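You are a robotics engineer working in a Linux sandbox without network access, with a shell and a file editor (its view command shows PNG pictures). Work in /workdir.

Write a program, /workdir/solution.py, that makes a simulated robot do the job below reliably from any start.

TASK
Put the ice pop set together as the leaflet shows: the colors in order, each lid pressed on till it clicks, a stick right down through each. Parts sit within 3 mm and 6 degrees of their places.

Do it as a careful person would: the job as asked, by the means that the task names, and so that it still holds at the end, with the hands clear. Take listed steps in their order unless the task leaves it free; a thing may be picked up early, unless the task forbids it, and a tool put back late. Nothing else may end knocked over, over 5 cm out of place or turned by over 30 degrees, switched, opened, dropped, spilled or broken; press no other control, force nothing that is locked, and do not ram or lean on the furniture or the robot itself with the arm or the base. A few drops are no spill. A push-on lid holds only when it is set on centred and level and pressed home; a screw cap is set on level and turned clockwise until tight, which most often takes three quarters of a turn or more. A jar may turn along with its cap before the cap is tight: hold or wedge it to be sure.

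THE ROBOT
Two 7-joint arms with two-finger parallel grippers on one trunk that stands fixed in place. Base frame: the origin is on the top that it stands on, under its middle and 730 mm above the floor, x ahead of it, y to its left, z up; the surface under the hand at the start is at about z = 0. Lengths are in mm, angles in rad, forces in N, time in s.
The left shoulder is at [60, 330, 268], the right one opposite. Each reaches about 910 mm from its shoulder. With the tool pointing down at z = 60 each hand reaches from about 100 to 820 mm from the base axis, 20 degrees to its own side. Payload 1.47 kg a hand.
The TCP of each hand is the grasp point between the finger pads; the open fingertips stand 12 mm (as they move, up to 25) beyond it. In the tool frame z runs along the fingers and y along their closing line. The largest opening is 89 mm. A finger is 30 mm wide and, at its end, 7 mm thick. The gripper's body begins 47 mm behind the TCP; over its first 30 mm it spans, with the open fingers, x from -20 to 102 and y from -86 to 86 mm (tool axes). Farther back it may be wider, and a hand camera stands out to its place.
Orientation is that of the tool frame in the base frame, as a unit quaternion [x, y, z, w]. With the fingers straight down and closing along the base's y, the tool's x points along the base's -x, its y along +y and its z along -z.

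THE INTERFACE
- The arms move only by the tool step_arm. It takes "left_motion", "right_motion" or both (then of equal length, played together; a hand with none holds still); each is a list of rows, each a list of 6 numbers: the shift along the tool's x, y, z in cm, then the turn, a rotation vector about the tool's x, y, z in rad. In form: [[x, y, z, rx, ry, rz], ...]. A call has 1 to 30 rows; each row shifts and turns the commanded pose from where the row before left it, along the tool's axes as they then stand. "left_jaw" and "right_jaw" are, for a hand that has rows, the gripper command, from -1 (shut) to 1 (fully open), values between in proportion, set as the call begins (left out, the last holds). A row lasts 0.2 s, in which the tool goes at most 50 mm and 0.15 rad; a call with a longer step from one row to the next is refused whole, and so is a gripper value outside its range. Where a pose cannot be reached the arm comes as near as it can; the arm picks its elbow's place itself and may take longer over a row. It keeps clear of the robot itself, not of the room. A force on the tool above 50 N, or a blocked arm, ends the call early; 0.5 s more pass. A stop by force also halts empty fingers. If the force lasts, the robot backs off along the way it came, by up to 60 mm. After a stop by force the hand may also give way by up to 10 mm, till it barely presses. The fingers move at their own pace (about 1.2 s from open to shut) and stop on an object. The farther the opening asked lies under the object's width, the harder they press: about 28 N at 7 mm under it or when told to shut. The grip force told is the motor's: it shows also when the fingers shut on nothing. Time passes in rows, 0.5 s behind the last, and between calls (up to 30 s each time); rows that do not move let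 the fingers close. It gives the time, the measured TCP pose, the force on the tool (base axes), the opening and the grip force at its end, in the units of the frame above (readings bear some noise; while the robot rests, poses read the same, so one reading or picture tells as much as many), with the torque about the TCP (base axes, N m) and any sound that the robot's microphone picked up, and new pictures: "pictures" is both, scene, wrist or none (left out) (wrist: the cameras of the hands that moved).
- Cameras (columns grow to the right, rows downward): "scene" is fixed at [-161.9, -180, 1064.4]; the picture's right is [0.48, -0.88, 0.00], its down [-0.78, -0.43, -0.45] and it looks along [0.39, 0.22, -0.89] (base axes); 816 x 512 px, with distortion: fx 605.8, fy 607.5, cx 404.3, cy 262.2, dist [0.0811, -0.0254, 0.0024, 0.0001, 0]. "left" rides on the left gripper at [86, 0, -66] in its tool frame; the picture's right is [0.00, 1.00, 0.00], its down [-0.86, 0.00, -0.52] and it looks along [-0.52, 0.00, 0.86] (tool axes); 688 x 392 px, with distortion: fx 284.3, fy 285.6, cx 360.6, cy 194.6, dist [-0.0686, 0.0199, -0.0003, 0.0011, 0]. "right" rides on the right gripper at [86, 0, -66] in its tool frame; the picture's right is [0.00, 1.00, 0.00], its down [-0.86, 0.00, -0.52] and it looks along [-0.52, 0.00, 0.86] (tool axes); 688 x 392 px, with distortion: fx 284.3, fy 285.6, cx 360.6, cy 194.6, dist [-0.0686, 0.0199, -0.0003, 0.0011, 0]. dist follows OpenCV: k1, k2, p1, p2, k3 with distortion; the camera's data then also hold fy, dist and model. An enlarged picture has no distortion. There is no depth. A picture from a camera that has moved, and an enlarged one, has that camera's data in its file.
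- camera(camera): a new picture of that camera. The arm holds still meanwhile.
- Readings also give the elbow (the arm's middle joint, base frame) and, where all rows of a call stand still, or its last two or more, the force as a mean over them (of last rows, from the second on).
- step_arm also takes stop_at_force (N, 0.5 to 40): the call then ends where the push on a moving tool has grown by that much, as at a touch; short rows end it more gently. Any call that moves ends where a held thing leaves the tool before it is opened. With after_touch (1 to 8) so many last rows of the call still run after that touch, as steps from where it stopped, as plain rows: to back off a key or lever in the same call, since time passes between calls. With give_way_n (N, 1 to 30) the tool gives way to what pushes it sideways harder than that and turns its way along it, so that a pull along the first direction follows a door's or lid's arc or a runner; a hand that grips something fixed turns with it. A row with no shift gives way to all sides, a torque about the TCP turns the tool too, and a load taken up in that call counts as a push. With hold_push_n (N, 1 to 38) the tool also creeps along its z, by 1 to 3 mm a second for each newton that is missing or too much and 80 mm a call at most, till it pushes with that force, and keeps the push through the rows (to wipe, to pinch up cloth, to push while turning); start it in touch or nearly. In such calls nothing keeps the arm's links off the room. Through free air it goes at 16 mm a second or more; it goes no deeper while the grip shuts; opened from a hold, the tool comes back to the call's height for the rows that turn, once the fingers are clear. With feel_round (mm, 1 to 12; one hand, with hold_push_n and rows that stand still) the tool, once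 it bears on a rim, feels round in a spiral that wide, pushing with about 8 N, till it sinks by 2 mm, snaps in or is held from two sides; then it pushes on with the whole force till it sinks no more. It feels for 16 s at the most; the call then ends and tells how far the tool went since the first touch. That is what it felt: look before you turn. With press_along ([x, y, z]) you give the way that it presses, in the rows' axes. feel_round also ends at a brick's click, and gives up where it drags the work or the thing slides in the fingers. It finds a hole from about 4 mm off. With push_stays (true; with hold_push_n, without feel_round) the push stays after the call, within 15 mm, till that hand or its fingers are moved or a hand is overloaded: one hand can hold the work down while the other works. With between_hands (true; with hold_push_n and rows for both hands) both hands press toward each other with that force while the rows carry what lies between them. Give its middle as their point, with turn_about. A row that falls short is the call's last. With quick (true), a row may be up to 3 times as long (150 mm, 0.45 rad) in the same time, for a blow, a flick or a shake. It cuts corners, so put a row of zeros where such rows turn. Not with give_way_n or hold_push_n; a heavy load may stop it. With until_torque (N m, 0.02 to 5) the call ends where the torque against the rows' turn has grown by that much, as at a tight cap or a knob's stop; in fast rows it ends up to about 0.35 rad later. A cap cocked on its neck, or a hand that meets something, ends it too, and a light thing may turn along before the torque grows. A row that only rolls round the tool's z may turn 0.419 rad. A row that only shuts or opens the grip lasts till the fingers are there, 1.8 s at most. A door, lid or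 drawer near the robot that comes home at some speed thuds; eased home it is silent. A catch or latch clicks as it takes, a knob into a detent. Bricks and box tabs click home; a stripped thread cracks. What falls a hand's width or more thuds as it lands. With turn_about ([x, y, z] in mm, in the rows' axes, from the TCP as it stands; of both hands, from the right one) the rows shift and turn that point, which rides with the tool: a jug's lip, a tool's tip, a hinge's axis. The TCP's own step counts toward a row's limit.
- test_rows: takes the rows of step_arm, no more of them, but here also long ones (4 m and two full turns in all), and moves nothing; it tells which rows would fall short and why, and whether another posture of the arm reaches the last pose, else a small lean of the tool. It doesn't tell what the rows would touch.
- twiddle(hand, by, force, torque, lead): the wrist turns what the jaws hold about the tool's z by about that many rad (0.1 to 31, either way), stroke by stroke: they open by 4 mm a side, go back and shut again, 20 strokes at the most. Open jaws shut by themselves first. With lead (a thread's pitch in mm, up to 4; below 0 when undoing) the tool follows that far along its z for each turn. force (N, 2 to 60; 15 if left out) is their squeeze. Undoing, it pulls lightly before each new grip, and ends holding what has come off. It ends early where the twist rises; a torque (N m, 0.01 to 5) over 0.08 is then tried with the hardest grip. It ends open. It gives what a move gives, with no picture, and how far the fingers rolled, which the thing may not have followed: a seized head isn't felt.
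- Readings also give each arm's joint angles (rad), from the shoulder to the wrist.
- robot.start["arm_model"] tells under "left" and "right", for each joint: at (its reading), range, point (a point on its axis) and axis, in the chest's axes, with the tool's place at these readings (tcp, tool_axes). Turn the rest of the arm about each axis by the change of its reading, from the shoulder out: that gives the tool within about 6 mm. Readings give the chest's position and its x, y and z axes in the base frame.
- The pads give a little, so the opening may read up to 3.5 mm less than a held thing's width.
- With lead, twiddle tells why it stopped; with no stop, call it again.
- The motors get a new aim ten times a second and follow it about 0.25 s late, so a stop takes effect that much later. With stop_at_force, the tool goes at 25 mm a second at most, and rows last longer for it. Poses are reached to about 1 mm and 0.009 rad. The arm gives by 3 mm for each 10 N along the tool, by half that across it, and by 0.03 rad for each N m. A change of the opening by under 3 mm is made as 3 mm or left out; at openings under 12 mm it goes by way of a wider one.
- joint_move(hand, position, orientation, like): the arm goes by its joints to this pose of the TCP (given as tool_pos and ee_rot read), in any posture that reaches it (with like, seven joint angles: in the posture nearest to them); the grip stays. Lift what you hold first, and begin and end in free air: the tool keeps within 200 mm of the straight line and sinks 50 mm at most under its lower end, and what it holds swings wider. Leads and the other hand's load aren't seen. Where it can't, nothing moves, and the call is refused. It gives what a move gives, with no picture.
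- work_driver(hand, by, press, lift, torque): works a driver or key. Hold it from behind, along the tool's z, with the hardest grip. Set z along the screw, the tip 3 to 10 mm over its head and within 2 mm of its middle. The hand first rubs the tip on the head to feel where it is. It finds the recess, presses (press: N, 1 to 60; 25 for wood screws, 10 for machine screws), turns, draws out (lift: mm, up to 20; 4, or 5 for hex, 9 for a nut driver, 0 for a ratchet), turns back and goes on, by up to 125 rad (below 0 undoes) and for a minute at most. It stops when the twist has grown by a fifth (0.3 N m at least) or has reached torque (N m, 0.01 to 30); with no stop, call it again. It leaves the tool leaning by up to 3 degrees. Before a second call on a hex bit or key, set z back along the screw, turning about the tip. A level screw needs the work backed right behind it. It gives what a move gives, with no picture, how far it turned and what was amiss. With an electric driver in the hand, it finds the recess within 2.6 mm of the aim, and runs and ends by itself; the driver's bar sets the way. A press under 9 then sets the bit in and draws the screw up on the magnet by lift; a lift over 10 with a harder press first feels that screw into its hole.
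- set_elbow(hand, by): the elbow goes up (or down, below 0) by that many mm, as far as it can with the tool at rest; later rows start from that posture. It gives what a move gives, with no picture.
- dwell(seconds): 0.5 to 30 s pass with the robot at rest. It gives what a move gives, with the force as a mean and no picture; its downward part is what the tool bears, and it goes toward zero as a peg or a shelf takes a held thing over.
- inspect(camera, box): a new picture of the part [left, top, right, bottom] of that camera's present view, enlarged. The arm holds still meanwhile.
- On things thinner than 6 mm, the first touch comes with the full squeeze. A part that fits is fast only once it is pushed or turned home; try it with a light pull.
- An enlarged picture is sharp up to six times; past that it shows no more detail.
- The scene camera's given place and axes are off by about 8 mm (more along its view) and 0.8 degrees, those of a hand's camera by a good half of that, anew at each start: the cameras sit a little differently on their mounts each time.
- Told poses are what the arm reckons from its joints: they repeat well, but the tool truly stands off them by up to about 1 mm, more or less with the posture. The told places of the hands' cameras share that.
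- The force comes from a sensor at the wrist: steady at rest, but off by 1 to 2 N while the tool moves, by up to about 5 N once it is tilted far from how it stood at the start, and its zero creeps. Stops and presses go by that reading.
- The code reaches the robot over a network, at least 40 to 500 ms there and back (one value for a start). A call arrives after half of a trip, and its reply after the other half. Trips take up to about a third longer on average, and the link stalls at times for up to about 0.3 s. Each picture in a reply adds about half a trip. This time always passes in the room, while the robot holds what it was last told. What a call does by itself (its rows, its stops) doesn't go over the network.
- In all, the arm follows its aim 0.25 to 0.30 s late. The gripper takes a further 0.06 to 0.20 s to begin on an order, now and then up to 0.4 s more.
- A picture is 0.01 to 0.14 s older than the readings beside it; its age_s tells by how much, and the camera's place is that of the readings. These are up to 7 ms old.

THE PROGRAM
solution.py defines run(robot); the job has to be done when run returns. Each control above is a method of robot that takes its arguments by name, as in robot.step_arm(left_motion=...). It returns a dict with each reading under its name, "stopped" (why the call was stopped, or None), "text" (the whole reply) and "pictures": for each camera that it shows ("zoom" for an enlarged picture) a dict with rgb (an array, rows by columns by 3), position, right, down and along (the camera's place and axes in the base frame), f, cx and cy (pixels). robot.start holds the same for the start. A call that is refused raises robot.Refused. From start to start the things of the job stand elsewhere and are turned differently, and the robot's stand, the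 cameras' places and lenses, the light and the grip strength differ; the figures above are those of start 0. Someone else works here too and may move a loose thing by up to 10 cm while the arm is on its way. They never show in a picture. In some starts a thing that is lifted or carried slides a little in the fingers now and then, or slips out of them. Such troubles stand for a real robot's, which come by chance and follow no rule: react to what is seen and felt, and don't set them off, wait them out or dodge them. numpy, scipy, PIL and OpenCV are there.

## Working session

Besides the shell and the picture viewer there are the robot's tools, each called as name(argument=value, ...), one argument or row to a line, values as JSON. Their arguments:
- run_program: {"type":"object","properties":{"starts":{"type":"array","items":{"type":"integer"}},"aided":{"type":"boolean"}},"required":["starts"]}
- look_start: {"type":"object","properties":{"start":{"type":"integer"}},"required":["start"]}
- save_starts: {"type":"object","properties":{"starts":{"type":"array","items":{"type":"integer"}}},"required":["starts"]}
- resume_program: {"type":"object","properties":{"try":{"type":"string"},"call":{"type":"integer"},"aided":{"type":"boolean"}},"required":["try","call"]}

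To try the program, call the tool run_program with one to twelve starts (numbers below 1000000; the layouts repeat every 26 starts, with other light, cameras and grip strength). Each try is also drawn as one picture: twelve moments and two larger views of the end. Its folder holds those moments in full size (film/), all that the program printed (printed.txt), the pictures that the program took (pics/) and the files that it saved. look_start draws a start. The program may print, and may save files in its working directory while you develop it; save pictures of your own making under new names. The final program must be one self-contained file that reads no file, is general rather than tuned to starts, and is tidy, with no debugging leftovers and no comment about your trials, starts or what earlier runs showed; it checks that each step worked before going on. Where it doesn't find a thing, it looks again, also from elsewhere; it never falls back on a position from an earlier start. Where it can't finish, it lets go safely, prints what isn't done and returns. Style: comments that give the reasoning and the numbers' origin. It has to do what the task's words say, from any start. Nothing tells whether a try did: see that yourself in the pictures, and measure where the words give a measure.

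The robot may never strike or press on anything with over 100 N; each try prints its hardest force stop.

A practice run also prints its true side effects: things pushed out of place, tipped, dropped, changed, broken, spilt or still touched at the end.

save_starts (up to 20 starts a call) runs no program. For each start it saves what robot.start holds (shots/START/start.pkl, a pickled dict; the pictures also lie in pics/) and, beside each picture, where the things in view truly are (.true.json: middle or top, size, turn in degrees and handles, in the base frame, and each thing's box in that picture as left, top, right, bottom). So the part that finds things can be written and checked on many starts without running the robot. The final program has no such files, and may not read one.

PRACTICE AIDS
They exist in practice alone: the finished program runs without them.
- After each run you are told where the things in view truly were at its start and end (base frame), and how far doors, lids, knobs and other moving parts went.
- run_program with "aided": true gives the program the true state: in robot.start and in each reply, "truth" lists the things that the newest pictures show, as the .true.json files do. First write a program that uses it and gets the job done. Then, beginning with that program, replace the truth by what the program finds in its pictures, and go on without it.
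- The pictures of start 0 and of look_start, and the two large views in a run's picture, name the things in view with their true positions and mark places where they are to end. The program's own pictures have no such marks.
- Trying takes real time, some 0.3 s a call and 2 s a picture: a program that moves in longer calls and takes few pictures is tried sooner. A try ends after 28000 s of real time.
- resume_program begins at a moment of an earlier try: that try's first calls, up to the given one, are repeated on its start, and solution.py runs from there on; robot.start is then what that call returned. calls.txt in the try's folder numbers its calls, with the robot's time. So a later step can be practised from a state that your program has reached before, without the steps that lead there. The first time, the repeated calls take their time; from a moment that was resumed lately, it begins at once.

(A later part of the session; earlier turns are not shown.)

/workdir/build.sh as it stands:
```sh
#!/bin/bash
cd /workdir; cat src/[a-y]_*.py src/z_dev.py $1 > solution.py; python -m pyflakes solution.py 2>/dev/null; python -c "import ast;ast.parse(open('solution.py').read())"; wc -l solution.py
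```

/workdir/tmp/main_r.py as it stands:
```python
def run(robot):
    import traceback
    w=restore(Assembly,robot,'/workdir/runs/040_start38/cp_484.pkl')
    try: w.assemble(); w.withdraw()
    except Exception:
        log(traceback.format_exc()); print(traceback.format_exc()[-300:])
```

```bash
cd /workdir && cat src/h_planning.py
```

```text
# ---------------------------------------------------------------------------------------------
# Planning: which hand takes a part, and how
# ---------------------------------------------------------------------------------------------

CRUISE = 100.0          # fingertips and loads travel this high, above the loose parts (82 at most)
LID_TIPS_BACK = 40.0    # a lid let go on its edge at this lean settles upright; by its shape, up to 64


class Grip:
    """A way to hold a part that has that lean (and spin about its own z): where it is that wide, at
    that point of it. The fingers' lowest corner comes depth mm below the point. A tilted hand reaches
    nearer or farther, but has less of its pads on the part. With shy, the point lies that share of
    the way over to their foremost corner, which keeps them back from a column that the part stands
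    against. A fallen part is taken with the hand tilted one way and set upright with it tilted the
    other, so half its lean is the best tilt. A tight grip only lifts it out of a tight place."""

    def __init__(self, width, point, depth, tilt, yaw=0.0, lean=0.0, spin=0.0, cost=0.0, shy=0.0,
                 slant=0.0, tight=False):
        self.width, self.tilt, self.lean, self.tight = width, tilt, lean, tight
        self.opening = min(width + (8 if tight else 16), WIDEST)
        self.pinch = np.r_[0.0, 0.0, point][-3:]
        # These grips serve under the robot's shoulder, so their way up has to slant.
        self.slant = 0.7 if shy or (abs(tilt) > 40 and not lean) else slant
        self.cost = cost + abs(abs(tilt) - (0 if tight else lean / 2)) / 2 + 40 * self.slant + 10 * shy
        sin, cos = np.sin(np.radians(tilt)), np.cos(np.radians(tilt))
        # The point lies on the pads, as far from their ends as from one of their sides.
        inset = depth / (cos + abs(sin))
        across = np.sign(sin) * (15 - inset) * (1 - 2 * shy)
        rest = frame(pitch=lean) @ frame(yaw=spin)
        self.tool = (inverse(rest) @ tool_down(carry(rest, self.pinch), yaw, tilt)
                     @ frame((across, 0, inset - fingertip_reach(width))))

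    def fits(self, gap):
        """The opening reads up to 3.5 mm under a held thing's width."""
        return max(self.width - 4.5, 2) < gap < self.width + 2


def way_up(tool, slant):
    """A hand's way for each mm of height, along its pads. On a slant a tilted hand also draws back."""
    ahead, across = tool[:3, 2] * (1, 1, 0), tool[:3, 1]
    way = UP - slant * ahead / max(np.linalg.norm(ahead), 0.3)
    if abs(across[2]) > 0.1:
        way -= (way @ across) * across
    return way / max(way[2], 0.3)


def grips(width, point, depth, tilts=(0, 15, -15, 23, -23, 30, -30, 45, 60), **how):
    return [Grip(width, point, depth, tilt, **how) for tilt in tilts]


# With its camera upward a hand can tilt by 65 degrees over the table, with it downward by 35.
GRIPS = {
    STAND: (grips(12, 54, 12, yaw=90) + grips(56, 57, 12, cost=6)
            + grips(12, (0, 20, 54), 9, (30, 45, 60), yaw=90, shy=1)
            + grips(12, (0, 20, 54), 9, (-30, -45), yaw=-90, shy=1)
            + grips(56, 57, 8, (30, -30, 45, -45, 60), shy=1)
            + grips(56, 50, 5.5, (0, 30, 45, 60), lean=FALLEN[STAND][0])
            + grips(56, 30, 5.5, (0, 30, 45, 60), yaw=180, lean=FALLEN[STAND][0], cost=15)
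            + grips(12, (0, -14, 50), 12, (0, 45, 60), lean=90, spin=-90)),      # on its narrow side
    PLATE: (grips(56, 5, 3.5, [0])
            + grips(56, 7.5, 3, (0, 20, -20), cost=8)               # when it lies askew on something
            + grips(56, (45, 0, 7.5), 3, (0, 20, -20), cost=30)),
    MOLD: (grips(37, 74, 6.5)                   # by the neck, which stays above the plate
           + grips(43, 64, 8, (30, -30, 45, -45, 60), shy=1)
           + grips(43, 64, 14, (0, 22, 37, 52), lean=FALLEN[MOLD][0])
           + grips(43, 64, 14, (0, 30, 50), yaw=180, lean=FALLEN[MOLD][0], cost=15)
           + grips(30, 20, 9, (-35, -42), yaw=180, lean=180, shy=1)),
    LID: (grips(16, 18.5, 6)                    # by the chimney; the tips press on the deck
          + grips(44.3, 10, 1.6, (30, -30), shy=0.5, cost=30)
          + grips(44.3, 6, 9, (0, 65), lean=FALLEN[LID][0])
          + grips(44.3, 6, 9, (0, -35), yaw=180, lean=FALLEN[LID][0])
          + grips(44.3, 6, 7, [20], lean=180)),
    STICK: (grips(6, STICK_LENGTH - 15, 10, (0, 15, -15, 30, -30))
            + grips(6, STICK_LENGTH - 25, 2.2, (30, 45, 60), lean=90)
            + grips(6, STICK_LENGTH / 2, 2.2, (0, 30, 60), lean=90)),
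}


def tight_grips(lean, *holds, yaws=(0, 180)):
    """Tight grips for each (width, point, depth), from both sides, also for under the rack."""
    return [grip for hold, yaw, slant in itertools.product(holds, yaws, (0, 0.7, 1.5))
            for grip in grips(*hold, (0, 15, 30, 45, 60, -15, -30), yaw=yaw, lean=lean, slant=slant, tight=True)]


# Anywhere along the part, or from end to end.
TIGHT_GRIPS = {
    STAND: (tight_grips(FALLEN[STAND][0], (56, 4, 8), (56, 30, 6.5), (56, 62, 4.5))
            + tight_grips(FALLEN[STAND][0], *((82, (0, y, 41), 6.2) for y in (-PEG_Y, PEG_Y)), yaws=(90, 270))),
    PLATE: [],
    MOLD: (tight_grips(FALLEN[MOLD][0], (27.5, 6, 7), (32, 35, 7), (37, 75, 7))
           + tight_grips(FALLEN[MOLD][0], (80, 40, 6), yaws=(90, 270))
           + tight_grips(180, (27.5, 6, 7), yaws=[0])),
    LID: (tight_grips(FALLEN[LID][0], (44.3, 6, 5)) + tight_grips(180, (44.3, 6, 5), yaws=[0])
          + tight_grips(90, (LID_DECK, (-18, 0, 6), 5), yaws=(90, 270))),
    STICK: tight_grips(90, *((6, STICK_LENGTH - back, 2.2) for back in (5, 25, 45, STICK_LENGTH / 2))),
}


class Seat:
    """Where a part goes: at offset from the middle of its supports, depth mm after it enters.
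    A seat without supports is a spot on the table; there it may be let go in another pose."""

    def __init__(self, supports, offset, depth=0.0, slanted=None):
        self.supports, self.offset, self.depth, self.slanted = supports, offset, depth, slanted

    @property
    def pose(self):
        if len(self.supports) == 2:
            first, second = (support.pose[:3, 3] for support in self.supports)
            x, y, _ = second - first
            return frame((first + second) / 2, np.degrees(np.arctan2(y, x))) @ self.offset
        return self.supports[0].pose @ self.offset if self.supports else self.offset

    @property
    def release(self):
        return self.pose if self.slanted is None else self.slanted

    @property
    def rise(self):
        """From seated to the height at which the part arrives."""
        return max(CRUISE - self.pose[2, 3], self.depth + 35) if self.supports else CRUISE


def spot_for(part, place, lean):
    """A seat on the table for a part that is let go with that lean."""
    release = place @ part.shape.lying(lean)
    return Seat([], place @ part.shape.lying(0), slanted=release) if lean < 45 else Seat([], release)


# Which hand takes the part with which grip from which pose, and how the tool stands at both ends.
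Plan = collections.namedtuple("Plan", "cost arm grip start pick place seat", defaults=(None, None))


class Planner(Survey):
    """Plans how a part gets to its seat."""

    def __init__(self, robot):
        super().__init__(robot)
        self.failed = []            # (arm, tool pose) that did not work

    def approach(self, arm, grip, part, pose, rise, but=(), slant=0.0):
        """The cost and tool pose of the best way to come down on a part that lies so, of those
        that its symmetry allows."""
        tools = np.array([pose @ frame(yaw=turn) @ grip.tool
                          for turn in np.arange(0, 360, part.shape.period or 15)])
        tools = [tool for tool in tools if tool[2, 2] < -0.3 and abs(tool[2, 1]) < 0.35 + 0.25 * grip.tight
                 and not any(who is arm and distance(tool, bad) < 25 and angle_between(tool, bad) < 20
                             for who, bad in self.failed)]
        if not tools:
            return np.inf, None
        joints, reached = self.reach(arm, [shifted(tool, height * way_up(tool, slant)) for tool in tools
                                           for height in (0, 15, rise / 2, rise)])
        joints, reached = joints.reshape(-1, 4, 7), reached.reshape(-1, 4).all(1)
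        reached &= abs(np.diff(joints, axis=1)).max((1, 2)) < 0.8
        if not reached.any():
            return np.inf, None
        tools, joints, kin = np.array(tools)[reached], joints[reached], arm.kinematics
        room = self.room(arm, grip.opening, [part, *but], floor=0.0)
        clear = room.clearance(joints.reshape(-1, 7), True).reshape(-1, 4)
        if slant:
            laden = self.room(arm, grip.width, [part], load_balls(part.shape, inverse(grip.tool)), floor=0.0)
            clear[:, 2] = np.minimum(clear[:, 2], laden.clearance(joints[:, 2]))
        slack = np.minimum(joints - kin.low, kin.high - joints).min((1, 2))
        costs = (np.where(clear.min(1) > 2, np.maximum(20 - clear, 0).sum(1) / 2, np.inf)
                 + 40 * np.maximum(0.3 - slack, 0) + 20 * np.maximum(1.1 - joints[..., 3].min(1), 0)
                 + 40 * abs(tools[:, 2, 1]) + abs(joints[:, 0, 6] - arm.joints[6]) / 4)
        for k in costs.argsort()[:np.isfinite(costs).sum()]:
            # The plate is thin enough to lie between those four heights.
            between = np.linspace(joints[k, :-1], joints[k, 1:], 6)[1:-1].reshape(-1, 7)
            if clear[k].min() > 20 or room.clearance(between, True).min() > 1:
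                return costs[k], tools[k]
        return np.inf, None

    def comes_free(self, part, pose, up):
        """Whether the part passes everything on that way up, but for what it stands in."""
        points = carry(pose, np.linspace(part.shape.corners, part.shape.middle, 6))
        others = [thing for thing in self.known(part) + self.fixed if Solids([thing]).distance(points, 1).min() > -4]
        gaps = Solids(others).distance(np.array([points + height * up for height in range(0, 100, 5)]), 1)
        return gaps.min() > min(gaps[0].min(), 0) - 2.5

    def ways_to(self, part, pose, choices=(GRIPS,)):
        """The first half of a plan for each way to take the part from that pose, best first."""
        starts = [pose] + [restated(STICK, pose, reverse=True)] * int(part.shape is STICK and lean_of(pose) > 45)
        ways = []
        for start, arm, grip in itertools.product(starts, self.arms, sum((each[part.shape] for each in choices), [])):
            if abs(lean_of(start) - grip.lean) < 75:
                cost, tool = self.approach(arm, grip, part, start, CRUISE, slant=grip.slant)
                if np.isfinite(cost) and (pose is not part.pose or part.former is None
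                                          or self.comes_free(part, start, way_up(tool, grip.slant))):
                    ways.append(Plan(cost + grip.cost, arm, grip, start, tool))
        return sorted(ways, key=lambda way: way.cost)

    def approach_seat(self, arm, grip, part, seat):
        """Like approach, for the seat. A part that lay on its side is first stood on the table, to be
        taken anew where the camera sees it well; a stick alone cannot stand. A slanting grip is a last
        resort for a seat, and so is a tilted one for a lid, which level fingertips press most evenly."""
        pressed = part.shape is LID and bool(seat.supports)
        if seat.supports and ((grip.lean and part.shape is not STICK) or (pressed and grip.width > 16)):
            return np.inf, None
        cost, tool = self.approach(arm, grip, part, seat.release, seat.rise, seat.supports * pressed)
        return cost + 80 * bool(seat.supports and grip.slant) + 60 * bool(pressed and grip.tilt), tool

    def plan(self, part, ways, seat):
        """The best plan to take the part to the seat in one of these ways; None if there is none."""
        best = None
        for way in ways:
            if not (best and best.cost < way.cost):
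                cost, place = self.approach_seat(way.arm, way.grip, part, seat)
                if way.cost + cost < (best.cost if best else np.inf):
                    best = way._replace(cost=way.cost + cost, place=place, seat=seat)
        return best

    def free_spots(self, part, lean=0.0):
        """Seats on the table with room round them, those nearest to the part and tray first."""
        spots = np.array(list(itertools.product(range(-100, 640, 30), range(-660, 661, 30), [0.0])))
        yaws = np.arange(0, 360 if lean > 10 else part.shape.period or 1, 45)
        # Its footprint is taken for a row of discs.
        half = abs(carry(part.shape.lying(lean), part.shape.corners)).max(0) * (1, 1, 0)
        radius = half[:2].min()
        spine = np.linspace(-1, 1, 1 + 2 * int(half.max() / radius))[:, None] * np.maximum(half - radius, 0)
        discs = spots[:, None, None] + [carry(frame(15 * UP, yaw), spine) for yaw in yaws]
        room = Solids(self.known(part) + self.fixed).distance(discs, radius + 70)
        for normal, place, _ in self.sides:
            room = np.minimum(room, place - discs @ normal - 30)
        room = room.min(2) - radius
        detour = sum(np.linalg.norm(spots - thing.pose[:3, 3], axis=1) for thing in (part, self.tray))
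        chosen = []
        for k in np.argsort(detour / 8 - np.minimum(room.max(1), 70)):
            if room[k].max() > 25 and all(np.linalg.norm(spots[k] - spots[other]) > 60 for other in chosen):
                chosen.append(k)
        return [spot_for(part, frame(spots[k], yaw), lean) for k in chosen[:25] for yaw in yaws[room[k] > 25]]

    def route(self, part, seat):
        """The next move toward the seat; None if there is none. Where no one grip serves both
        ends, that is a move to a free spot from which another grip, or the other hand, goes on.
        A part that cannot be set upright from where it lies is first laid down elsewhere."""
        ways = self.ways_to(part, part.pose)
        best = self.plan(part, ways, seat)
        lowest = best.cost if best else np.inf
        upright = LID_TIPS_BACK if part.shape is LID and lean_of(part.pose) > 75 else 0
        leans = [upright] * (part.shape is not STICK)
        if part.shape is STICK or lean_of(part.pose) > 10:
            leans += FALLEN[part.shape][:1]
        for lean in leans if ways else ():
            for count, stop in enumerate(self.free_spots(part, lean) if lean == upright or not best else ()):
                if lowest < 40 + 4 * count:
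                    break
                goal = seat
                if lean != upright and part.shape is not STICK:
                    goal = spot_for(part, stop.pose @ inverse(part.shape.lying(lean)), upright)
                first = self.plan(part, ways, stop)
                second = first and self.plan(part, self.ways_to(part, stop.pose), goal)
                if second and first.cost + second.cost + 30 < lowest:
                    best, lowest = first, first.cost + second.cost + 30
        return best

    def clear_away(self, thing, parts):
        """A plan that takes the thing out into the open, away from these parts, and lays it down
        as it lay or in the nearest way that it can rest; None if there is none."""
        ways = self.ways_to(thing, thing.pose, (GRIPS, TIGHT_GRIPS))
        now = lean_of(thing.pose)
        rest = min([0] + FALLEN[thing.shape], key=lambda lean: abs(lean - now))
        for lean in [rest] + [now] * int(min(now, 3 * abs(now - rest)) > 45) if ways else ():
            for spot in self.free_spots(thing, lean):
                if min(distance(spot.pose, part.pose) for part in parts) > 130 + thing.shape.radius:
                    if plan := self.plan(thing, ways, spot):
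                        return plan
        return None

    def neighbours(self, parts):
        """These parts and the loose ones near them, the nearest first."""
        nearness = {thing: min(distance(thing.pose, part.pose) for part in parts) for thing in self.known()
                    if thing.shape in FALLEN and not (thing.seated or thing.base)}
        return [thing for thing in sorted(nearness, key=nearness.get) if nearness[thing] < 100 + thing.shape.radius]
```

```bash
cd /workdir && cat src/i_handling.py
```

```text
# ---------------------------------------------------------------------------------------------
# Handling: measuring a part and its seat, picking it up and setting it in
# ---------------------------------------------------------------------------------------------

GOOD_FIT = 0.4          # share of a part's edge found in the picture; wrong places stay under 0.3
TOUCH = 5.0             # N; the force sensor errs by up to 3 N while the tool moves
SLIDE = 14.0            # the most that a part is taken to have slid down in the hand unseen
SIDEWAYS_GIVE = 0.15    # mm/N, the arm's give across the tool
# A part that meets the rim of its seat is tried again at these offsets, times the width of the range
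# in which it goes in. They reach farthest along the hand's heading, where the camera judges worst.
PROBES = np.array([(0, 0, 0), (1, 0, 0), (-1, 0, 0), (0, 0.7, 0), (0, -0.7, 0), (2, 0, 0), (-2, 0, 0)])
CATCH = {STAND: 2.5, PLATE: 2.0, MOLD: 6.0, LID: 1.3, STICK: 3.0}


def landmarks(thing, near):
    """Points on the thing's edges; on a large thing only those close to that point."""
    loops = [loop for _, loop in thing.shape.marks] + [thing.shape.corners]
    points = carry(thing.pose, np.vstack(loops))
    if thing.shape.radius > 100:
        points = points[np.linalg.norm((points - near)[:, :2], axis=1) < 70]
    return points[::1 + len(points) // 60]


def top_of(thing):
    return carry(thing.pose, thing.shape.corners)[:, 2].max()


def lowest_point(tool, gap):
    return carry(tool, finger_shape(gap).corners)[:, 2].min()


class Handler(Planner):
    """Moves one part at a time."""

    # Measuring ---------------------------------------------------------------------------------

    def visible(self, arm, pose, thing, points):
        """The share of these points of the thing that the camera sees with the tool at that pose."""
        view = arm.view.with_gap(arm.gap).from_tool(pose)
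        others = self.known(thing, arm.load) + self.fixed
        held = [arm.load.at(pose @ arm.load.grip)] if arm.load else []
        seen = view.sees(points, Solids(others + held), 6)
        # A stick has no outline against another.
        alike = Solids([other for other in self.sticks if other in others and thing.shape is STICK])
        return (seen & ~alike.hide(points, 2 * points - view.eye, margin=5)).mean()

    def backdrop(self, arm, pose):
        """The share of the load's outline that has bare table behind it with the tool at that pose."""
        eye = (pose @ TOOL_TO_CAMERA)[:3, 3]
        corners = carry(pose @ arm.load.grip, arm.load.shape.corners[::3])
        points = np.linspace(corners, corners.mean(0), 3).reshape(-1, 3)
        ground = eye + (points - eye) * eye[2] / np.maximum(eye[2] - points[:, 2:], 40)
        hidden = Solids(self.known(arm.load) + self.fixed).hide(ground * (1, 1, 0), eye, 10, margin=12)
        return ((self.overhang(ground) == 0) & ~hidden).mean()

    def vantages(self, arm, pose, worth):
        """Takes the hand to the place near that pose that is worth the most, and then to two others
        if asked. The tool keeps its direction, so that the arm errs there much as at the pose."""
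        heading = frame(yaw=yaw_of(pose) + 180)[:3, :3]
        shifts = np.array(list(itertools.product((-100, -50, 0, 35, 70, 110), (0, -70, 70), (0, 50, 110))), float)
        poses = np.array([shifted(pose, heading @ shift) for shift in shifts])
        joints, reached = self.reach(arm, poses)
        load = load_balls(arm.load.shape, arm.load.grip) if arm.load else ()
        clear = self.room(arm, arm.gap, load=load).clearance(joints)
        merits = np.full(len(poses), -np.inf)
        for k in np.flatnonzero(reached & (clear > 4)):
            merits[k] = worth(poses[k]) - np.linalg.norm(shifts[k]) / 700 - max(14 - clear[k], 0) / 40
        for _ in range(3):
            best = merits.argmax()
            if not np.isfinite(merits[best]):
                return
            note("vantage", shifts[best], merits[best], clear[best])
            merits[np.linalg.norm(shifts - shifts[best], axis=1) < 60] = -np.inf
            try:
                self.go(arm, poses[best])
            except Blocked:
                continue
            yield

    def observe(self, arm, pose, thing, points):
        """Measures a resting thing from that pose, or from as near it as shows these points."""
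        trouble = Blocked(f"the {arm.hand} hand cannot get a view of the {thing.name}")
        for _ in self.vantages(arm, pose, lambda tool: min(self.visible(arm, tool, thing, points), 0.85)):
            if self.measure_resting(arm, thing, points):
                return
            trouble = Missing(thing)
        raise trouble

    def measure(self, arm, thing, points, trials, about):
        """Fits the thing to an enlarged picture of these points; None if it is not there. A trial
        is (handicap, spread): one picture leaves some motions open, so an unlikely one has to fit
        clearly better."""
        view = self.zoom(arm, points, 12)
        others = Solids(self.known(thing) + self.links(arm))
        # A part that has fallen into the tray lies in the rack's shade, and shows less of its edge.
        shaded = lean_of(thing.pose) > 10 and Solids([self.tray]).distance(thing.middle) < 30
        best, lead = None, GOOD_FIT - 0.1 * shaded
        for handicap, spread in trials if view else ():
            if lead < 1 - handicap:
                keep_case(view, thing, self.known(thing), spread, about)
                pose, share = fit([view], thing, others, spread, about)
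                if thing.shape is STICK:    # the block's grain passes for up to 0.7 of one, but is darker
                    share -= 0.35 * (1 - painted(view, thing.at(pose), others))
                note("measure", thing.name, "share", share, "pose", pose, "change", inverse(about) @ pose @ inverse(thing.pose) @ about)
                keep(view, thing.at(pose), self.known(thing))
                if share - handicap > lead:
                    best, lead = pose, share - handicap
        return best

    def measure_resting(self, arm, thing, points):
        """Measures a thing that rests on the table or in the rack, so that its height is known.
        Tells whether it is there."""
        standing = lean_of(thing.pose) < 10
        turn = 1.0 if thing.shape.radius > 100 else 2.5 * (bool(thing.shape.period) or not standing)
        lean = 1.5 * (thing.shape is STICK and standing)        # sticks stand loosely in their holes
        about = frame(points[points[:, 2] > np.median(points[:, 2]) - 1].mean(0), yaw_of(thing.pose))
        # The narrow trial is for faint edges next to strong ones, which draw the wide one away.
        pose = self.measure(arm, thing, points, [(0, (4, 4, 0.3, lean, lean, turn)),
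                                                 (0.1, (1, 1, 0.3, lean / 2, lean / 2, turn / 2))], about)
        # The plate's holes repeat, so a close look cannot tell how far it has been moved.
        if pose is None or (thing is self.plate and distance(pose, thing.pose) > 8):
            return False
        thing.pose = shifted(pose, (thing.pose[2, 3] - pose[2, 3]) * UP)
        return True

    def measure_load(self, arm, grip, near):
        """Finds how the part lies in the hand. The pads centre it and square it up between them,
        but it can slide and swing along them, downward above all. Edges behind it would pass for
        its own, so it is held over bare table for that."""
        part = arm.load
        turn = 0.7 * bool(part.shape.period)
        swing = {PLATE: 0.6, STICK: 2.0}.get(part.shape, 1.0)
        drop = 0.5 if part.shape is STICK else 6.0      # a stick's slide looks like a swing; a touch tells
        for _ in self.vantages(arm, near, lambda tool: self.backdrop(arm, tool)):
            self.check_load(arm, grip)
            pose = self.measure(arm, part, carry(part.pose, part.shape.corners),
                                [(0, (0.8, 0.5, drop, 0.4, swing, turn)), (0.1, (3, 0.5, drop, 0.4, 4 * swing, turn)),
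                                 (0.15, (6, 0.5, 6, 0.4, 10 * swing, turn))],
                                frame(carry(part.pose, grip.pinch), yaw_of(arm.pose)))
            if pose is not None:
                part.pose, part.grip = pose, inverse(arm.pose) @ pose
                return
        raise Trouble(f"the {part.name} does not lie in the hand as it should")

    def check_load(self, arm, grip):
        if not grip.fits(arm.gap):
            raise Trouble(f"the {arm.hand} hand has no proper hold of the {arm.load.name}")

    # Moving near things ------------------------------------------------------------------------

    def align(self, arm, pose):
        """Goes to the pose, and takes up what the arm falls short of it."""
        if not self.glide(arm, pose, stride=20.0, pause=2):
            raise Blocked(f"the {arm.hand} arm was stopped: {self.readings['stopped']}")
        if distance(arm.pose, pose) > 3 or angle_between(arm.pose, pose) > 2:
            raise Blocked(f"the {arm.hand} hand did not get to {np.round(pose[:3, 3])}")
        if np.linalg.norm(arm.pose[:2, 3] - pose[:2, 3]) > 0.7:
            self.glide(arm, pose, pause=2)

    def lower(self, arm, pose):
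        """Straight down to the pose, or until it touches something; tells by how much it is short
        of the pose. A true touch stops the hand twice at the same height."""
        height = np.inf
        while height - arm.pose[2, 3] > 1:
            height = arm.pose[2, 3]
            if self.glide(arm, pose, stride=5.0, stop_at_force=TOUCH):
                break
        return arm.pose[2, 3] - pose[2, 3]

    def raise_hand(self, arm, by, slant=0.0):
        self.glide(arm, shifted(arm.pose, by * way_up(arm.pose, slant)), stride=15.0, pause=2)

    def press(self, arm, force):
        """Presses straight down until a click or that force, and eases off. The arm gives sideways
        under a load, which would drag the rack along, so the push grows in small steps, each of
        which takes that back."""
        def step(down):
            aim = shifted(line, (arm.pose[2, 3] - down - line[2, 3]) * UP)
            self.glide(arm, shifted(aim, SIDEWAYS_GIVE * (arm.force - zero) * (1, 1, 0)), pause=2)
            return (arm.force - zero)[2]

        line, zero = arm.pose, arm.force * (1, 1, 0)
        push = 0.0
        for _ in range(30):
            if self.clicked or push > force:
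                break
            push = step(1.5)
        for _ in range(20):
            if push < 3:
                break
            push = step(-2.0)

    # Moving a part -----------------------------------------------------------------------------

    def grasp(self, part, plan, top):
        """Comes down on the part from above that height and shuts the jaws on it."""
        arm, grip, part.pose = plan.arm, plan.grip, plan.start
        hold = inverse(part.pose) @ plan.pick
        tips = lowest_point(plan.pick, grip.width)
        over = top + 6 - tips
        hover = max(over + 30, CRUISE + 10 - tips)
        up = way_up(plan.pick, grip.slant)
        self.set_jaws(arm, grip.opening)
        self.observe(arm, shifted(plan.pick, hover * up), part, landmarks(part, part.middle))
        target = part.pose @ hold
        self.travel(arm, shifted(target, hover * up))
        if not self.can_glide(arm, target, shifted(target, CRUISE * up)):
            raise Blocked(f"the {arm.hand} hand cannot get down to the {part.name}")
        self.align(arm, shifted(target, over * up))
        # The last look comes from just above it: it may have been moved meanwhile.
        points = landmarks(part, part.middle)
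        if self.visible(arm, arm.pose, part, points) > 0.4:
            if not self.measure_resting(arm, part, points):
                raise Missing(part)
            target = part.pose @ hold
            if distance(arm.pose, shifted(target, over * up)) > 2:
                self.align(arm, shifted(target, over * up))
        # A lying stick is so thin that the fingertips have to feel for what it lies on.
        feel = 2.0 * (part.shape is STICK and grip.lean > 0)
        short = self.lower(arm, shifted(target, -feel * UP))
        if short > 2 + feel:
            raise Blocked(f"the fingers met something on their way down to the {part.name}")
        if feel and self.readings["stopped"]:
            self.raise_hand(arm, 0.8)
        self.glide(arm, gap=0, pause=2)
        if not grip.fits(arm.gap):
            self.glide(arm, gap=grip.opening, pause=2)
            raise Blocked(f"the fingers did not shut on the {part.name} as they should")
        part.grip = inverse(arm.pose) @ part.pose
        # Shutting has pushed it to the middle between the pads.
        part.grip[1, 3] -= carry(part.grip, grip.pinch)[1]

    def pick(self, part, plan):
        self.grasp(part, plan, top_of(part))
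        plan.arm.load, part.former = part, part.pose
        self.raise_hand(plan.arm, CRUISE, plan.grip.slant)
        part.base = None
        self.check_load(plan.arm, plan.grip)

    def seated_tool(self, arm, seat):
        """The tool's pose with its load in the seat, turned as little as its symmetry allows."""
        part = arm.load
        turn = yaw_of(inverse(seat.release) @ part.pose)
        if part.shape.period:
            turn -= wrapped(turn, part.shape.period)
        return seat.release @ frame(yaw=turn) @ inverse(part.grip)

    def insert(self, part, plan, probes):
        """Measures the supports with the hand that brings the part, and sets the part in."""
        arm, seat = plan.arm, plan.seat
        for support in seat.supports:
            self.observe(arm, shifted(plan.place, seat.rise * UP), support, landmarks(support, seat.pose[:3, 3]))
        self.measure_load(arm, plan.grip, shifted(plan.place, seat.rise * UP))
        target = self.seated_tool(arm, seat)
        self.travel(arm, shifted(target, seat.rise * UP))
        if not self.can_glide(arm, target):
            raise Blocked(f"the {arm.hand} hand cannot take the {part.name} down")
        for offset in CATCH[part.shape] * PROBES[:probes if seat.supports else 1]:
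            aim = shifted(target, carry(frame(yaw=yaw_of(target)), offset))
            self.align(arm, shifted(aim, (seat.depth + SLIDE) * UP))
            self.clicked = False    # the touch alone may already snap a lid on
            short = self.lower(arm, shifted(aim, -8 * UP)) - 8
            note("touch", part.name, "off", arm.pose[:3, 3] - target[:3, 3])
            self.check_load(arm, plan.grip)
            # On a rim or a peg it stops at least 6 mm short; a stick, 58 mm.
            if -4 < short < (SLIDE if part.shape is STICK else 4):
                if part.shape is LID and seat.supports:
                    self.press(arm, 35)
                    if not self.clicked:
                        raise Misfit(f"the {part.name} did not click")
                return
            if short > seat.depth + 2.5:        # it has slid down in the hand by that much
                part.grip = inverse(arm.pose) @ shifted(part.pose, (seat.depth - short) * UP)
            if not -5 < short - seat.depth <= 2.5:      # it needs another look
                break
            self.raise_hand(arm, 6)
        raise Misfit(f"the {part.name} does not go into its place")

    def place(self, part, plan):
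        arm, seat = plan.arm, plan.seat
        for probes in (1, 3, len(PROBES)):
            try:
                self.insert(part, plan, probes)
                break
            except (Misfit, Missing) as trouble:
                if probes == len(PROBES) or not arm.load:
                    raise
                note("TROUBLE in place", trouble)
                self.raise_load(arm, seat.pose[2, 3] + seat.rise)
                if isinstance(trouble, Missing):
                    self.find_again(trouble.thing)
                    plan = plan._replace(place=self.approach_seat(arm, plan.grip, part, seat)[1])
                    if plan.place is None or not (trouble.thing.seated or trouble.thing is self.tray):
                        raise Blocked(f"the {arm.hand} hand no longer reaches the place of the {part.name}")
        self.let_go(arm, plan.grip.width + 10)
        part.pose = frame((*part.pose[:2, 3], seat.pose[2, 3]), yaw_of(part.pose), lean_of(seat.pose))
        if seat.supports:
            part.seated, part.base = True, self.tray
        points = landmarks(part, part.middle)
        if not (self.visible(arm, arm.pose, part, points) > 0.4 and self.measure_resting(arm, part, points)):
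            self.observe(arm, arm.pose, part, points)
        note("placed", part.name, "off seat", inverse(seat.pose) @ part.pose, "in tray", inverse(self.tray.pose) @ part.pose)
        if seat.supports and distance(part.pose, seat.pose) > 8:
            part.pose = seat.pose
            raise Missing(part)

    def raise_load(self, arm, level):
        """Straight up, until the load's lowest point is at that level."""
        self.raise_hand(arm, max(level - carry(arm.load.pose, arm.load.shape.corners)[:, 2].min(), 0))

    def let_go(self, arm, gap, top=0.0):
        """Opens the jaws, and goes straight up until the fingers are clear of what they held."""
        top = top_of(arm.load) if arm.load else top
        arm.load = None
        self.glide(arm, gap=gap, pause=2)
        self.raise_hand(arm, max(max(top + 35, CRUISE + 10) - lowest_point(arm.pose, gap), 0))

    def put_aside(self, arm):
        """Sets the load down by feel, however it lies in the hand: on a free spot if the hand gets
        to one, else where it is."""
        part = arm.load
        self.raise_load(arm, RACK_TOP)
        height = arm.pose[2, 3] - carry(part.pose, part.shape.corners)[:, 2].min()
        room = self.room(arm, arm.gap + 20, floor=0.0)
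        for spot, turn in itertools.product(self.free_spots(part, lean_of(part.pose)), (0, 180)):
            # The hand keeps its tilt, and turns the part as the spot has it.
            tool = frame(yaw=yaw_of(spot.pose) + turn - yaw_of(part.pose)) @ shifted(arm.pose, -part.middle)
            tool = shifted(tool, carry(spot.pose, part.shape.middle))
            tool[2, 3] = height
            joints, reached = self.reach(arm, [tool, shifted(tool, CRUISE * UP)])
            if reached.all() and room.clearance(joints, True).min() > 2:
                with contextlib.suppress(Blocked):
                    self.go(arm, shifted(tool, CRUISE * UP))
                    break
        self.lower(arm, shifted(arm.pose, (max(height - arm.pose[2, 3] - 25, 2 - lowest_point(arm.pose, arm.gap))) * UP))
        self.let_go(arm, arm.gap + 20)
```

```bash
cd /workdir && cat src/k_job.py src/z_dev.py tmp/main_full.py tmp/main_final.py tmp/main_drop.py
```

```text
# ---------------------------------------------------------------------------------------------
# The job
# ---------------------------------------------------------------------------------------------

LID_ON_MOLD = 71.0      # the height of a clicked lid's edge on its mold
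MOLD_FLOOR = 4.0
MOVES = 12              # the most that one part is given, with relays and mishaps
# The plate's play on the pegs and a mold's in the plate add up to nearly 4 mm. Of the 3 mm allowed,
# the stick's play in the lid takes 0.5 and the measure's doubt as much again.
CENTRED = 1.7


class Assembly(Handler):
    """Works through the leaflet."""

    def steps(self):
        """The leaflet's steps, each as a list of (part, seat)."""
        yield [(stand, Seat([self.tray], frame((x, 0, TRAY_FLOOR)), SOCKET_TOP - TRAY_FLOOR))
               for stand, x in zip(self.stands, (-SOCKET_X, SOCKET_X))]
        yield [(self.plate, Seat(self.stands, frame(STAND_TOP * UP), PEG_TOP - STAND_TOP))]
        if self.plate.pose[:3, 0] @ self.tray.pose[:3, 0] < 0:
            self.plate.pose = self.plate.pose @ frame(yaw=180)
        yield [(mold, Seat([self.plate], frame((PITCH * (k - 2), 0, PLATE_TOP - COLLAR_UNDERSIDE)), COLLAR_UNDERSIDE))
               for k, mold in enumerate(self.molds)]
        yield [(lid, Seat([mold], frame(LID_ON_MOLD * UP), MOLD_TOP - LID_ON_MOLD))
               for lid, mold in zip(self.lids, self.molds)]
        yield [(stick, Seat([lid], frame((MOLD_FLOOR - LID_ON_MOLD) * UP), LID_TOP + LID_ON_MOLD - MOLD_FLOOR))
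               for stick, lid in zip(self.sticks, self.lids)]

    def still_to_do(self):
        """What is left of the first step that is not done."""
        left = ([(part, seat) for part, seat in step if not part.seated] for step in self.steps())
        return next(filter(None, left), [])

    def next_move(self, to_do):
        """(part, plan). A part that cannot go on from where it is is taken out into the open. Where
        that cannot be done, ways that have failed are tried again, and then its neighbours moved."""
        parts = [part for part, _ in to_do]
        while True:
            for part, seat in to_do:
                if plan := self.route(part, seat):
                    return part, plan
            stuck = [part for part in parts if not self.ways_to(part, part.pose)]
            for thing in stuck if self.failed else self.neighbours(parts):
                if plan := self.clear_away(thing, parts):
                    return thing, plan
            if not self.failed:
                raise Blocked(f"no hand can take the {parts[0].name} to its place")
            self.failed.clear()

    def move(self, part, plan):
        """One move of a part. After a mishap the hand is emptied and the things are found again,
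        so that the next move starts from what is truly there."""
        note("PLAN", part.name, plan.arm.hand, "tilt", plan.grip.tilt, "width", plan.grip.width, "cost", plan.cost, "relay" * (not plan.seat.supports), plan.pick, plan.place)
        arm, tool = plan.arm, plan.pick
        try:
            self.pick(part, plan)
            tool = plan.place
            self.place(part, plan)
        except Trouble as trouble:
            note("TROUBLE", trouble)
            lost = [trouble.thing] if isinstance(trouble, Missing) else []
            if not lost:
                self.failed.append((arm, tool))
            if arm.load:
                lost.append(part)
                with contextlib.suppress(Dropped):
                    self.put_aside(arm)
            self.let_go(arm, arm.gap + 10 * isinstance(trouble, Dropped))
            if isinstance(trouble, Dropped) and distance(part.pose, part.former) < 40:
                part.pose, lost = part.former, []       # it has hardly left its place; the next look tells
            for thing in lost:
                self.find_again(thing)
        checkpoint(self, part.name)

    def assemble(self):
        self.floor = CRUISE - 15
        self.stands.sort(key=lambda stand: carry(inverse(self.tray.pose), stand.middle)[0])
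        moves = collections.Counter()
        while to_do := self.still_to_do():
            part, plan = self.next_move(to_do)
            moves[part] += 1
            if moves[part] > MOVES:
                raise Trouble(f"the {part.name} would not go into its place")
            self.move(part, plan)
        self.centre_molds()

    def measure_set(self):
        """The way from each lid to its place over the tray. Lids and tray are measured in the same
        pictures, one picture at a time, so that the arm's errors cancel."""
        places = np.array([(PITCH * (k - 2), 0) for k in range(len(self.lids))])
        for arm in sorted(self.arms, key=lambda arm: arm.parked):
            sums, weights = np.zeros(places.shape), np.zeros(len(places))
            for view in self.circle(arm, self.tray):
                (tray, trust), *lids = [
                    fit([view], thing, Solids(self.known(thing)), (3, 3, 0, 0, 0, bool(thing.shape.period)))
                    for thing in (self.tray, *self.lids)]
                weight = smoothstep(np.minimum([share for _, share in lids], trust), GOOD_FIT, 0.8)
                sums += weight[:, None] * [(inverse(tray) @ pose)[:2, 3] for pose, _ in lids]
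                weights += weight
            if weights.min() > 1:
                note("SEEN", arm.hand, *(sums / weights[:, None] - places), weights)
                return (places - sums / weights[:, None]) @ self.tray.pose[:3, :2].T
        raise Trouble("the finished set could not be measured")

    def centre_molds(self):
        """Pressing lids and feeding sticks in shifts the molds within their play. Each that is too
        far off is taken by its lid's chimney, with the stick between the fingers, and moved back."""
        for rounds_left in range(4, -1, -1):
            off = [(k, way) for k, way in enumerate(self.measure_set()) if np.linalg.norm(way) > CENTRED]
            if not off:
                return
            for k, way in off if rounds_left else ():
                try:
                    self.nudge(self.lids[k], self.molds[k], way)
                except Trouble as trouble:
                    note("TROUBLE in nudge", trouble)
            checkpoint(self, "nudge")
        raise Trouble("off their middles: " + ", ".join(
            f"the {self.molds[k].name} by {np.linalg.norm(way):.1f} mm" for k, way in off))

    def nudge(self, lid, mold, way):
        options = [(*self.approach(arm, grip, lid, lid.pose, CRUISE, [mold]), arm, grip)
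                   for arm in self.arms for grip in GRIPS[LID] if not (grip.lean or grip.slant)]
        cost, tool, arm, grip = min(options, key=lambda option: option[0] + 10 * option[2].parked + option[3].cost)
        if not np.isfinite(cost):
            raise Blocked(f"no hand can get at the {lid.name}")
        try:
            self.grasp(lid, Plan(cost, arm, grip, lid.pose, tool), RACK_TOP)
            lid.pose = shifted(lid.pose, way)
            goal = lid.pose @ inverse(lid.grip)
            for _ in range(4):
                if np.linalg.norm((goal - arm.pose)[:2, 3]) > 0.4:
                    self.glide(arm, goal, pause=2)
            note("NUDGE", lid.name, arm.hand, way, "left", (goal - arm.pose)[:3, 3], "force", arm.force)
        except Blocked:
            self.failed.append((arm, tool))
            raise
        finally:
            self.let_go(arm, grip.opening, RACK_TOP)

    def withdraw(self):
        """Empties the hands and takes them away from the set."""
        for arm in sorted(self.arms, key=lambda arm: not arm.load):
            with contextlib.suppress(Trouble):
                if arm.load:
                    self.put_aside(arm)
                self.park(arm)


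# DEV
import pickle, time, builtins, warnings
warnings.filterwarnings('ignore',message='Gimbal')
LOG=open('log.txt','w')
def log(*a): builtins.print(*a,file=LOG,flush=True)
def note(*args):
    out=[]
    for a in args:
        if isinstance(a,np.ndarray) and a.shape==(4,4):
            out.append(str(np.round(np.r_[a[:3,3],Rotation.from_matrix(a[:3,:3]).as_euler('ZYX',degrees=True)],1).tolist()))
        elif isinstance(a,(np.ndarray,tuple)): out.append(str(np.round(np.array(a,float),2).tolist()))
        elif isinstance(a,(float,np.floating)): out.append('%.2f'%a)
        else: out.append(str(a))
    log(*out)
class Spy:
    def __init__(s,robot):
        s.r=robot; s.start=robot.start; s.Refused=robot.Refused; s.n=0
    def __getattr__(s,name):
        def f(**k):
            try: r=getattr(s.r,name)(**k)
            except s.r.Refused as e:
                s.n+=1; log('   #%d REFUSED'%s.n,name,{a:np.round(b,2).tolist() if isinstance(b,list) else b for a,b in k.items() if 'motion' not in a},e); raise
            s.n+=1
            if name=='test_rows': return r
            extra=[l[:120] for l in r['text'].split('\n') if l and not l.startswith('stopped') and not l.startswith(('left_','right_','chest','time_s','truth')) and 'joints allow' not in l]
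            h=k.get('hand') or k.get('camera') or ('left' if 'left_motion' in k else 'right')
            if name in('step_arm','joint_move'):
                log('   #%d t=%.1f %s %s'%(s.n,r['time_s'],name[:5],h[0]),r[h+'_tool_pos'],'F',r[h+'_contact_force'],'gap',r[h+'_finger_gap'],'q',np.round(r[h+'_joint angles'],2).tolist(),{a:b for a,b in k.items() if a not in('hand','position','orientation','like') and 'motion' not in a} or '',(r['stopped'] or '')[:75],extra or '')
            elif name in('camera','inspect'): log('   #%d'%s.n,name,h,k.get('box',''))
            return r
        return f
import os
KEPT=[0]
def keep(view,thing,others):
    KEPT[0]+=1; os.makedirs('fits',exist_ok=True)
    im=np.clip(view.rgb*view.gray,0,255).astype(np.uint8)[:,:,::-1].copy(); raw=im.copy()
    e=Edges(view,thing,Solids(others+view.robot))
    if len(e.points):
        e.match(thing.pose,3); m=e.misses(thing.pose); p=view.project(carry(thing.pose,e.points))
        for q,w,mm in zip(p,e.weight,m):
            cv2.circle(im,tuple(np.rint(q*16).astype(int)),14,(0,255,0) if w>.5 and abs(mm)<0.8+0.2*view.scale_at(thing.middle) else ((0,255,255) if w>.5 else (255,0,255)),-1,cv2.LINE_AA,4)
    cv2.putText(im,'%d %s'%(KEPT[0],thing.name),(5,20),0,.7,(255,255,255),2)
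    cv2.imwrite('fits/%03d.jpg'%KEPT[0],im); log('      fit picture',KEPT[0])
def keep_case(view,thing,others,spread,about):
    os.makedirs('cases',exist_ok=True)
    pickle.dump(dict(n=KEPT[0]+1,f=view.focal[0],told=view.told,mount=view.arm.mount,gap=view.arm.gap,gray=view.gray,thing=(thing.name,thing.pose),others=[(t.name,t.pose) for t in others],spread=spread,about=about,held=thing is view.arm.load),open('cases/%03d.pkl'%(KEPT[0]+1),'wb'))
def state_of(w):
    return dict(things=[(t.name,t.pose,t.seated) for t in w.things],more=[(t.base and w.things.index(t.base),t.former) for t in w.things],stands=[w.things.index(s) for s in w.stands],mounts=[a.mount for a in w.arms],sides=w.sides,start=w.dev_start,n=w.robot.n,readings={k:v for k,v in w.readings.items() if k!='pictures'})
def checkpoint(w,name):
    pickle.dump(state_of(w),open('cp_%03d.pkl'%w.robot.n,'wb')); log('CHECKPOINT',w.robot.n,name,'t',w.readings['time_s'],'cpu %.0f'%time.process_time())
def restore(cls,robot,path):
    S=pickle.load(open(path,'rb')); spy=Spy(robot); spy.start=dict(S['start']); spy.start.update(robot.start); spy.start.update(S['readings']); spy.n=S['n']
    w=cls(spy); w.dev_start=S['start']; w.sides=S['sides']
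    for t,(n,p,s) in zip(w.things,S['things']): t.pose,t.seated=p,s
    for t in w.things:
        if t.seated: t.base=w.tray
    for t,(b,f) in zip(w.things,S.get('more',[])): t.base,t.former=b and w.things[b],f
    w.floor=85
    w.stands=[w.things[k] for k in S['stands']]
    for a,m in zip(w.arms,S['mounts']): a.mount=m
    for a in w.arms: w.look(a)
    return w
def truth_in_tray(robot):
    T=[]
    for c in ('scene','left','right'):
        r=robot.camera(camera=c)['truth']; T+=r if isinstance(r,list) else r['things']
    T={(t['name'],tuple(t['centre'])):t for t in T}
    tray=[t for t in T.values() if t['name']=='drip tray'][0]; F=inverse(frame(tray['centre'],tray['yaw']))
    out=[]
    for (n,c),t in sorted(T.items()):
        p=carry(F,c); pitch=138 if 'stand' in n else 50
        if abs(p[1])<20 and n!='drip tray' and 'stick' not in n: out.append('%s(%.1f %.1f)'%(n[:3]+n[-3],p[0]-pitch*round(p[0]/pitch),p[1]))
    log('TRUTH tray',tray['centre'],tray['yaw'],*out)
def run(robot):
    import traceback
    w=Assembly(Spy(robot)); w.dev_start={k:v for k,v in robot.start.items() if k!='pictures'}
    keepv=[]; look=w.look
    def look2(arm):
        v=look(arm); keepv.append((w.robot.n,arm.hand,dict((k,x) for k,x in w.readings.items() if k not in('pictures',)))); return v
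    w.look=look2
    try:
        try: w.find_everything()
        finally: pickle.dump(dict(keep=keepv,start=w.dev_start,sides=w.sides,things=[(th.name,th.pose) for th in w.things],mounts=[a.mount for a in w.arms]),open('survey.pkl','wb'))
        checkpoint(w,'survey')
        w.assemble(); w.withdraw()
    except Exception:
        log(traceback.format_exc()); print(traceback.format_exc()[-300:])


def run(robot):
    job = Assembly(robot)
    try:
        job.find_everything()
        job.assemble()
    except Trouble as trouble:
        print(f"Not finished: {trouble}.")
        parts = [*job.stands, job.plate, *job.molds, *job.lids, *job.sticks]
        print("Not in place:", ", ".join(part.name for part in parts if not part.seated) or "none")
    finally:
        job.withdraw()
def inject(w,chance,salt):
    R=np.random.default_rng(int(abs(w.readings['left_tool_pos'][0])*10)+int(w.arms[0].view.focal[0]*100)+salt); done=set(); pick=w.pick; tj=w.turn_joints; due={}
    def pick2(part,plan):
        pick(part,plan); due.clear()
        if part not in done and R.uniform()<chance[part.shape]: due[part]=R.integers(0,4); done.add(part)
    def tj2(arm,pose,like):
        if arm.load in due:
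            due[arm.load]-=1
            if due[arm.load]<0:
                part=arm.load; due.clear(); mid=arm.joints+R.uniform()*(like-arm.joints); tj(arm,arm.kinematics.forward(mid)[0][0],mid)
                log('TROUBLE INJECT %d %d %d'%tuple(part.middle))
                w.robot.step_arm(**{arm.hand+'_motion':[[0.]*6]*3,arm.hand+'_jaw':min(2*(arm.gap+9)/WIDEST-1,1)})
                w.glide(arm,gap=0,pause=8)
        return tj(arm,pose,like)
    w.pick,w.turn_joints=pick2,tj2
def run(robot):
    import traceback
    w=Assembly(Spy(robot)); w.dev_start={k:v for k,v in robot.start.items() if k!='pictures'}
    keepv=[]; look=w.look
    def look2(arm):
        v=look(arm); keepv.append((w.robot.n,arm.hand,dict((k,x) for k,x in w.readings.items() if k not in('pictures',)))); return v
    w.look=look2
    try:
        try: w.find_everything()
        finally: pickle.dump(dict(keep=keepv,start=w.dev_start,sides=w.sides,things=[(th.name,th.pose) for th in w.things],mounts=[a.mount for a in w.arms]),open('survey.pkl','wb'))
        checkpoint(w,'survey')
        inject(w,{STAND:.4,PLATE:.4,MOLD:.25,LID:.25,STICK:.35},2)
        w.assemble(); w.withdraw()
    except Exception:
        log(traceback.format_exc()); print(traceback.format_exc()[-150:])
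```

```bash
cd /workdir && ls; ls runs | tail -30; cat tmp/sm.py; cat tmp/ed.py; cat tmp/res.sh
```

```text
build.sh
lib0.py
pics
probe.py
runs
shots
solution.py
src
start0
tmp
037_start0
037_start12
037_start17
037_start19
037_start22
037_start4
039_start27
039_start28
039_start29
039_start31
039_start32
039_start33
039_start34
039_start35
040_start36
040_start37
040_start38
040_start39
040_start40
040_start41
041_start37
042_start37
043_start37
044_start38
045_start42
045_start43
045_start44
045_start45
045_start46
045_start48
# compact summary of runs: sm.py RUNPREFIX
import sys,glob,re
for d in sorted(sum((glob.glob('/workdir/runs/%s*'%a) for a in sys.argv[1:]),[])):
    L=open(d+'/log.txt').read().split('\n'); out=[]; cur=None; n=0; low=[]
    for l in L:
        m=re.match(r'   #(\d+)',l)
        if m: n=int(m.group(1))
        if l.startswith('PLAN'):
            m=re.match(r'PLAN (.*) (left|right) tilt (\S+) width (\S+) cost (\S+) (relay)?',l); nm=m.group(1).split(); nm=nm[0][0]+nm[1][0].upper() if len(nm)>1 else nm[0][2]
            out.append(' %s%s%s%s'%(nm,'<' if m.group(2)=='left' else '>',m.group(3) if m.group(3)!='0' else '','~' if m.group(6) else ''))
        elif l.startswith('TROUBLE'): out.append(' [#%d %s]'%(n,l[8:].replace('the ','').replace('in place ','').replace('does not go into its place','misfit').replace('is not where it was','missing').replace('slipped out of hand','DROP')[:70]))
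        elif 'REFUSED' in l: out.append('!')
        elif l.startswith('test_rows') and 'every row' not in l: out.append('?')
        elif l.startswith('measure'):
            m=re.match(r'measure (.*) share (\S+)',l)
            if 0.25<float(m.group(2))<0.55: low.append('#%d %s %s'%(n,m.group(1),m.group(2)))
        elif l.startswith('calibrate'): out.append(' cal:'+' '.join(l.split(' [')[0].split()[-3:]))
        elif l.startswith('identify'):
            m=re.match(r'identify (.*) (\S+) (\S+) \[',l)
            if float(m.group(2))<0.5: low.append('id %s %s/%s'%m.groups())
        elif l.startswith('CHECKPOINT') and 'survey' in l: out.append(' survey#%d'%n)
        elif l.startswith(('SEEN','NUDGE')): out.append('\n  '+l)
        elif re.match(r'[<\w>.]*(Error|Trouble|Missing|Blocked|Dropped|Misfit|Refused)',l): out.append('\n  END #%d %s'%(n,l[:150]))
    cp=[l for l in L if l.startswith('CHECKPOINT')]
    print(d.split('/')[-1]+':',''.join(out)); 
    if low: print('  low:','; '.join(low[:14]))
    if cp: print('  ',' '.join(cp[-1].split()[-4:]))
def sub(f,a,b):
    f='/workdir/src/'+[x for x in __import__('os').listdir('/workdir/src') if x.startswith(f)][0]
    s=open(f).read(); assert s.count(a)==1,(f,a,s.count(a)); open(f,'w').write(s.replace(a,b))
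#!/bin/bash
# res.sh CP : build a main that resumes from this checkpoint
cat > /workdir/tmp/main_r.py <<EOT
def run(robot):
    import traceback
    w=restore(Assembly,robot,'$(ls /workdir/runs/$1*/cp_$2.pkl)')
    try: w.assemble(); w.withdraw()
    except Exception:
        log(traceback.format_exc()); print(traceback.format_exc()[-300:])
EOT
/workdir/build.sh tmp/main_r.py
```

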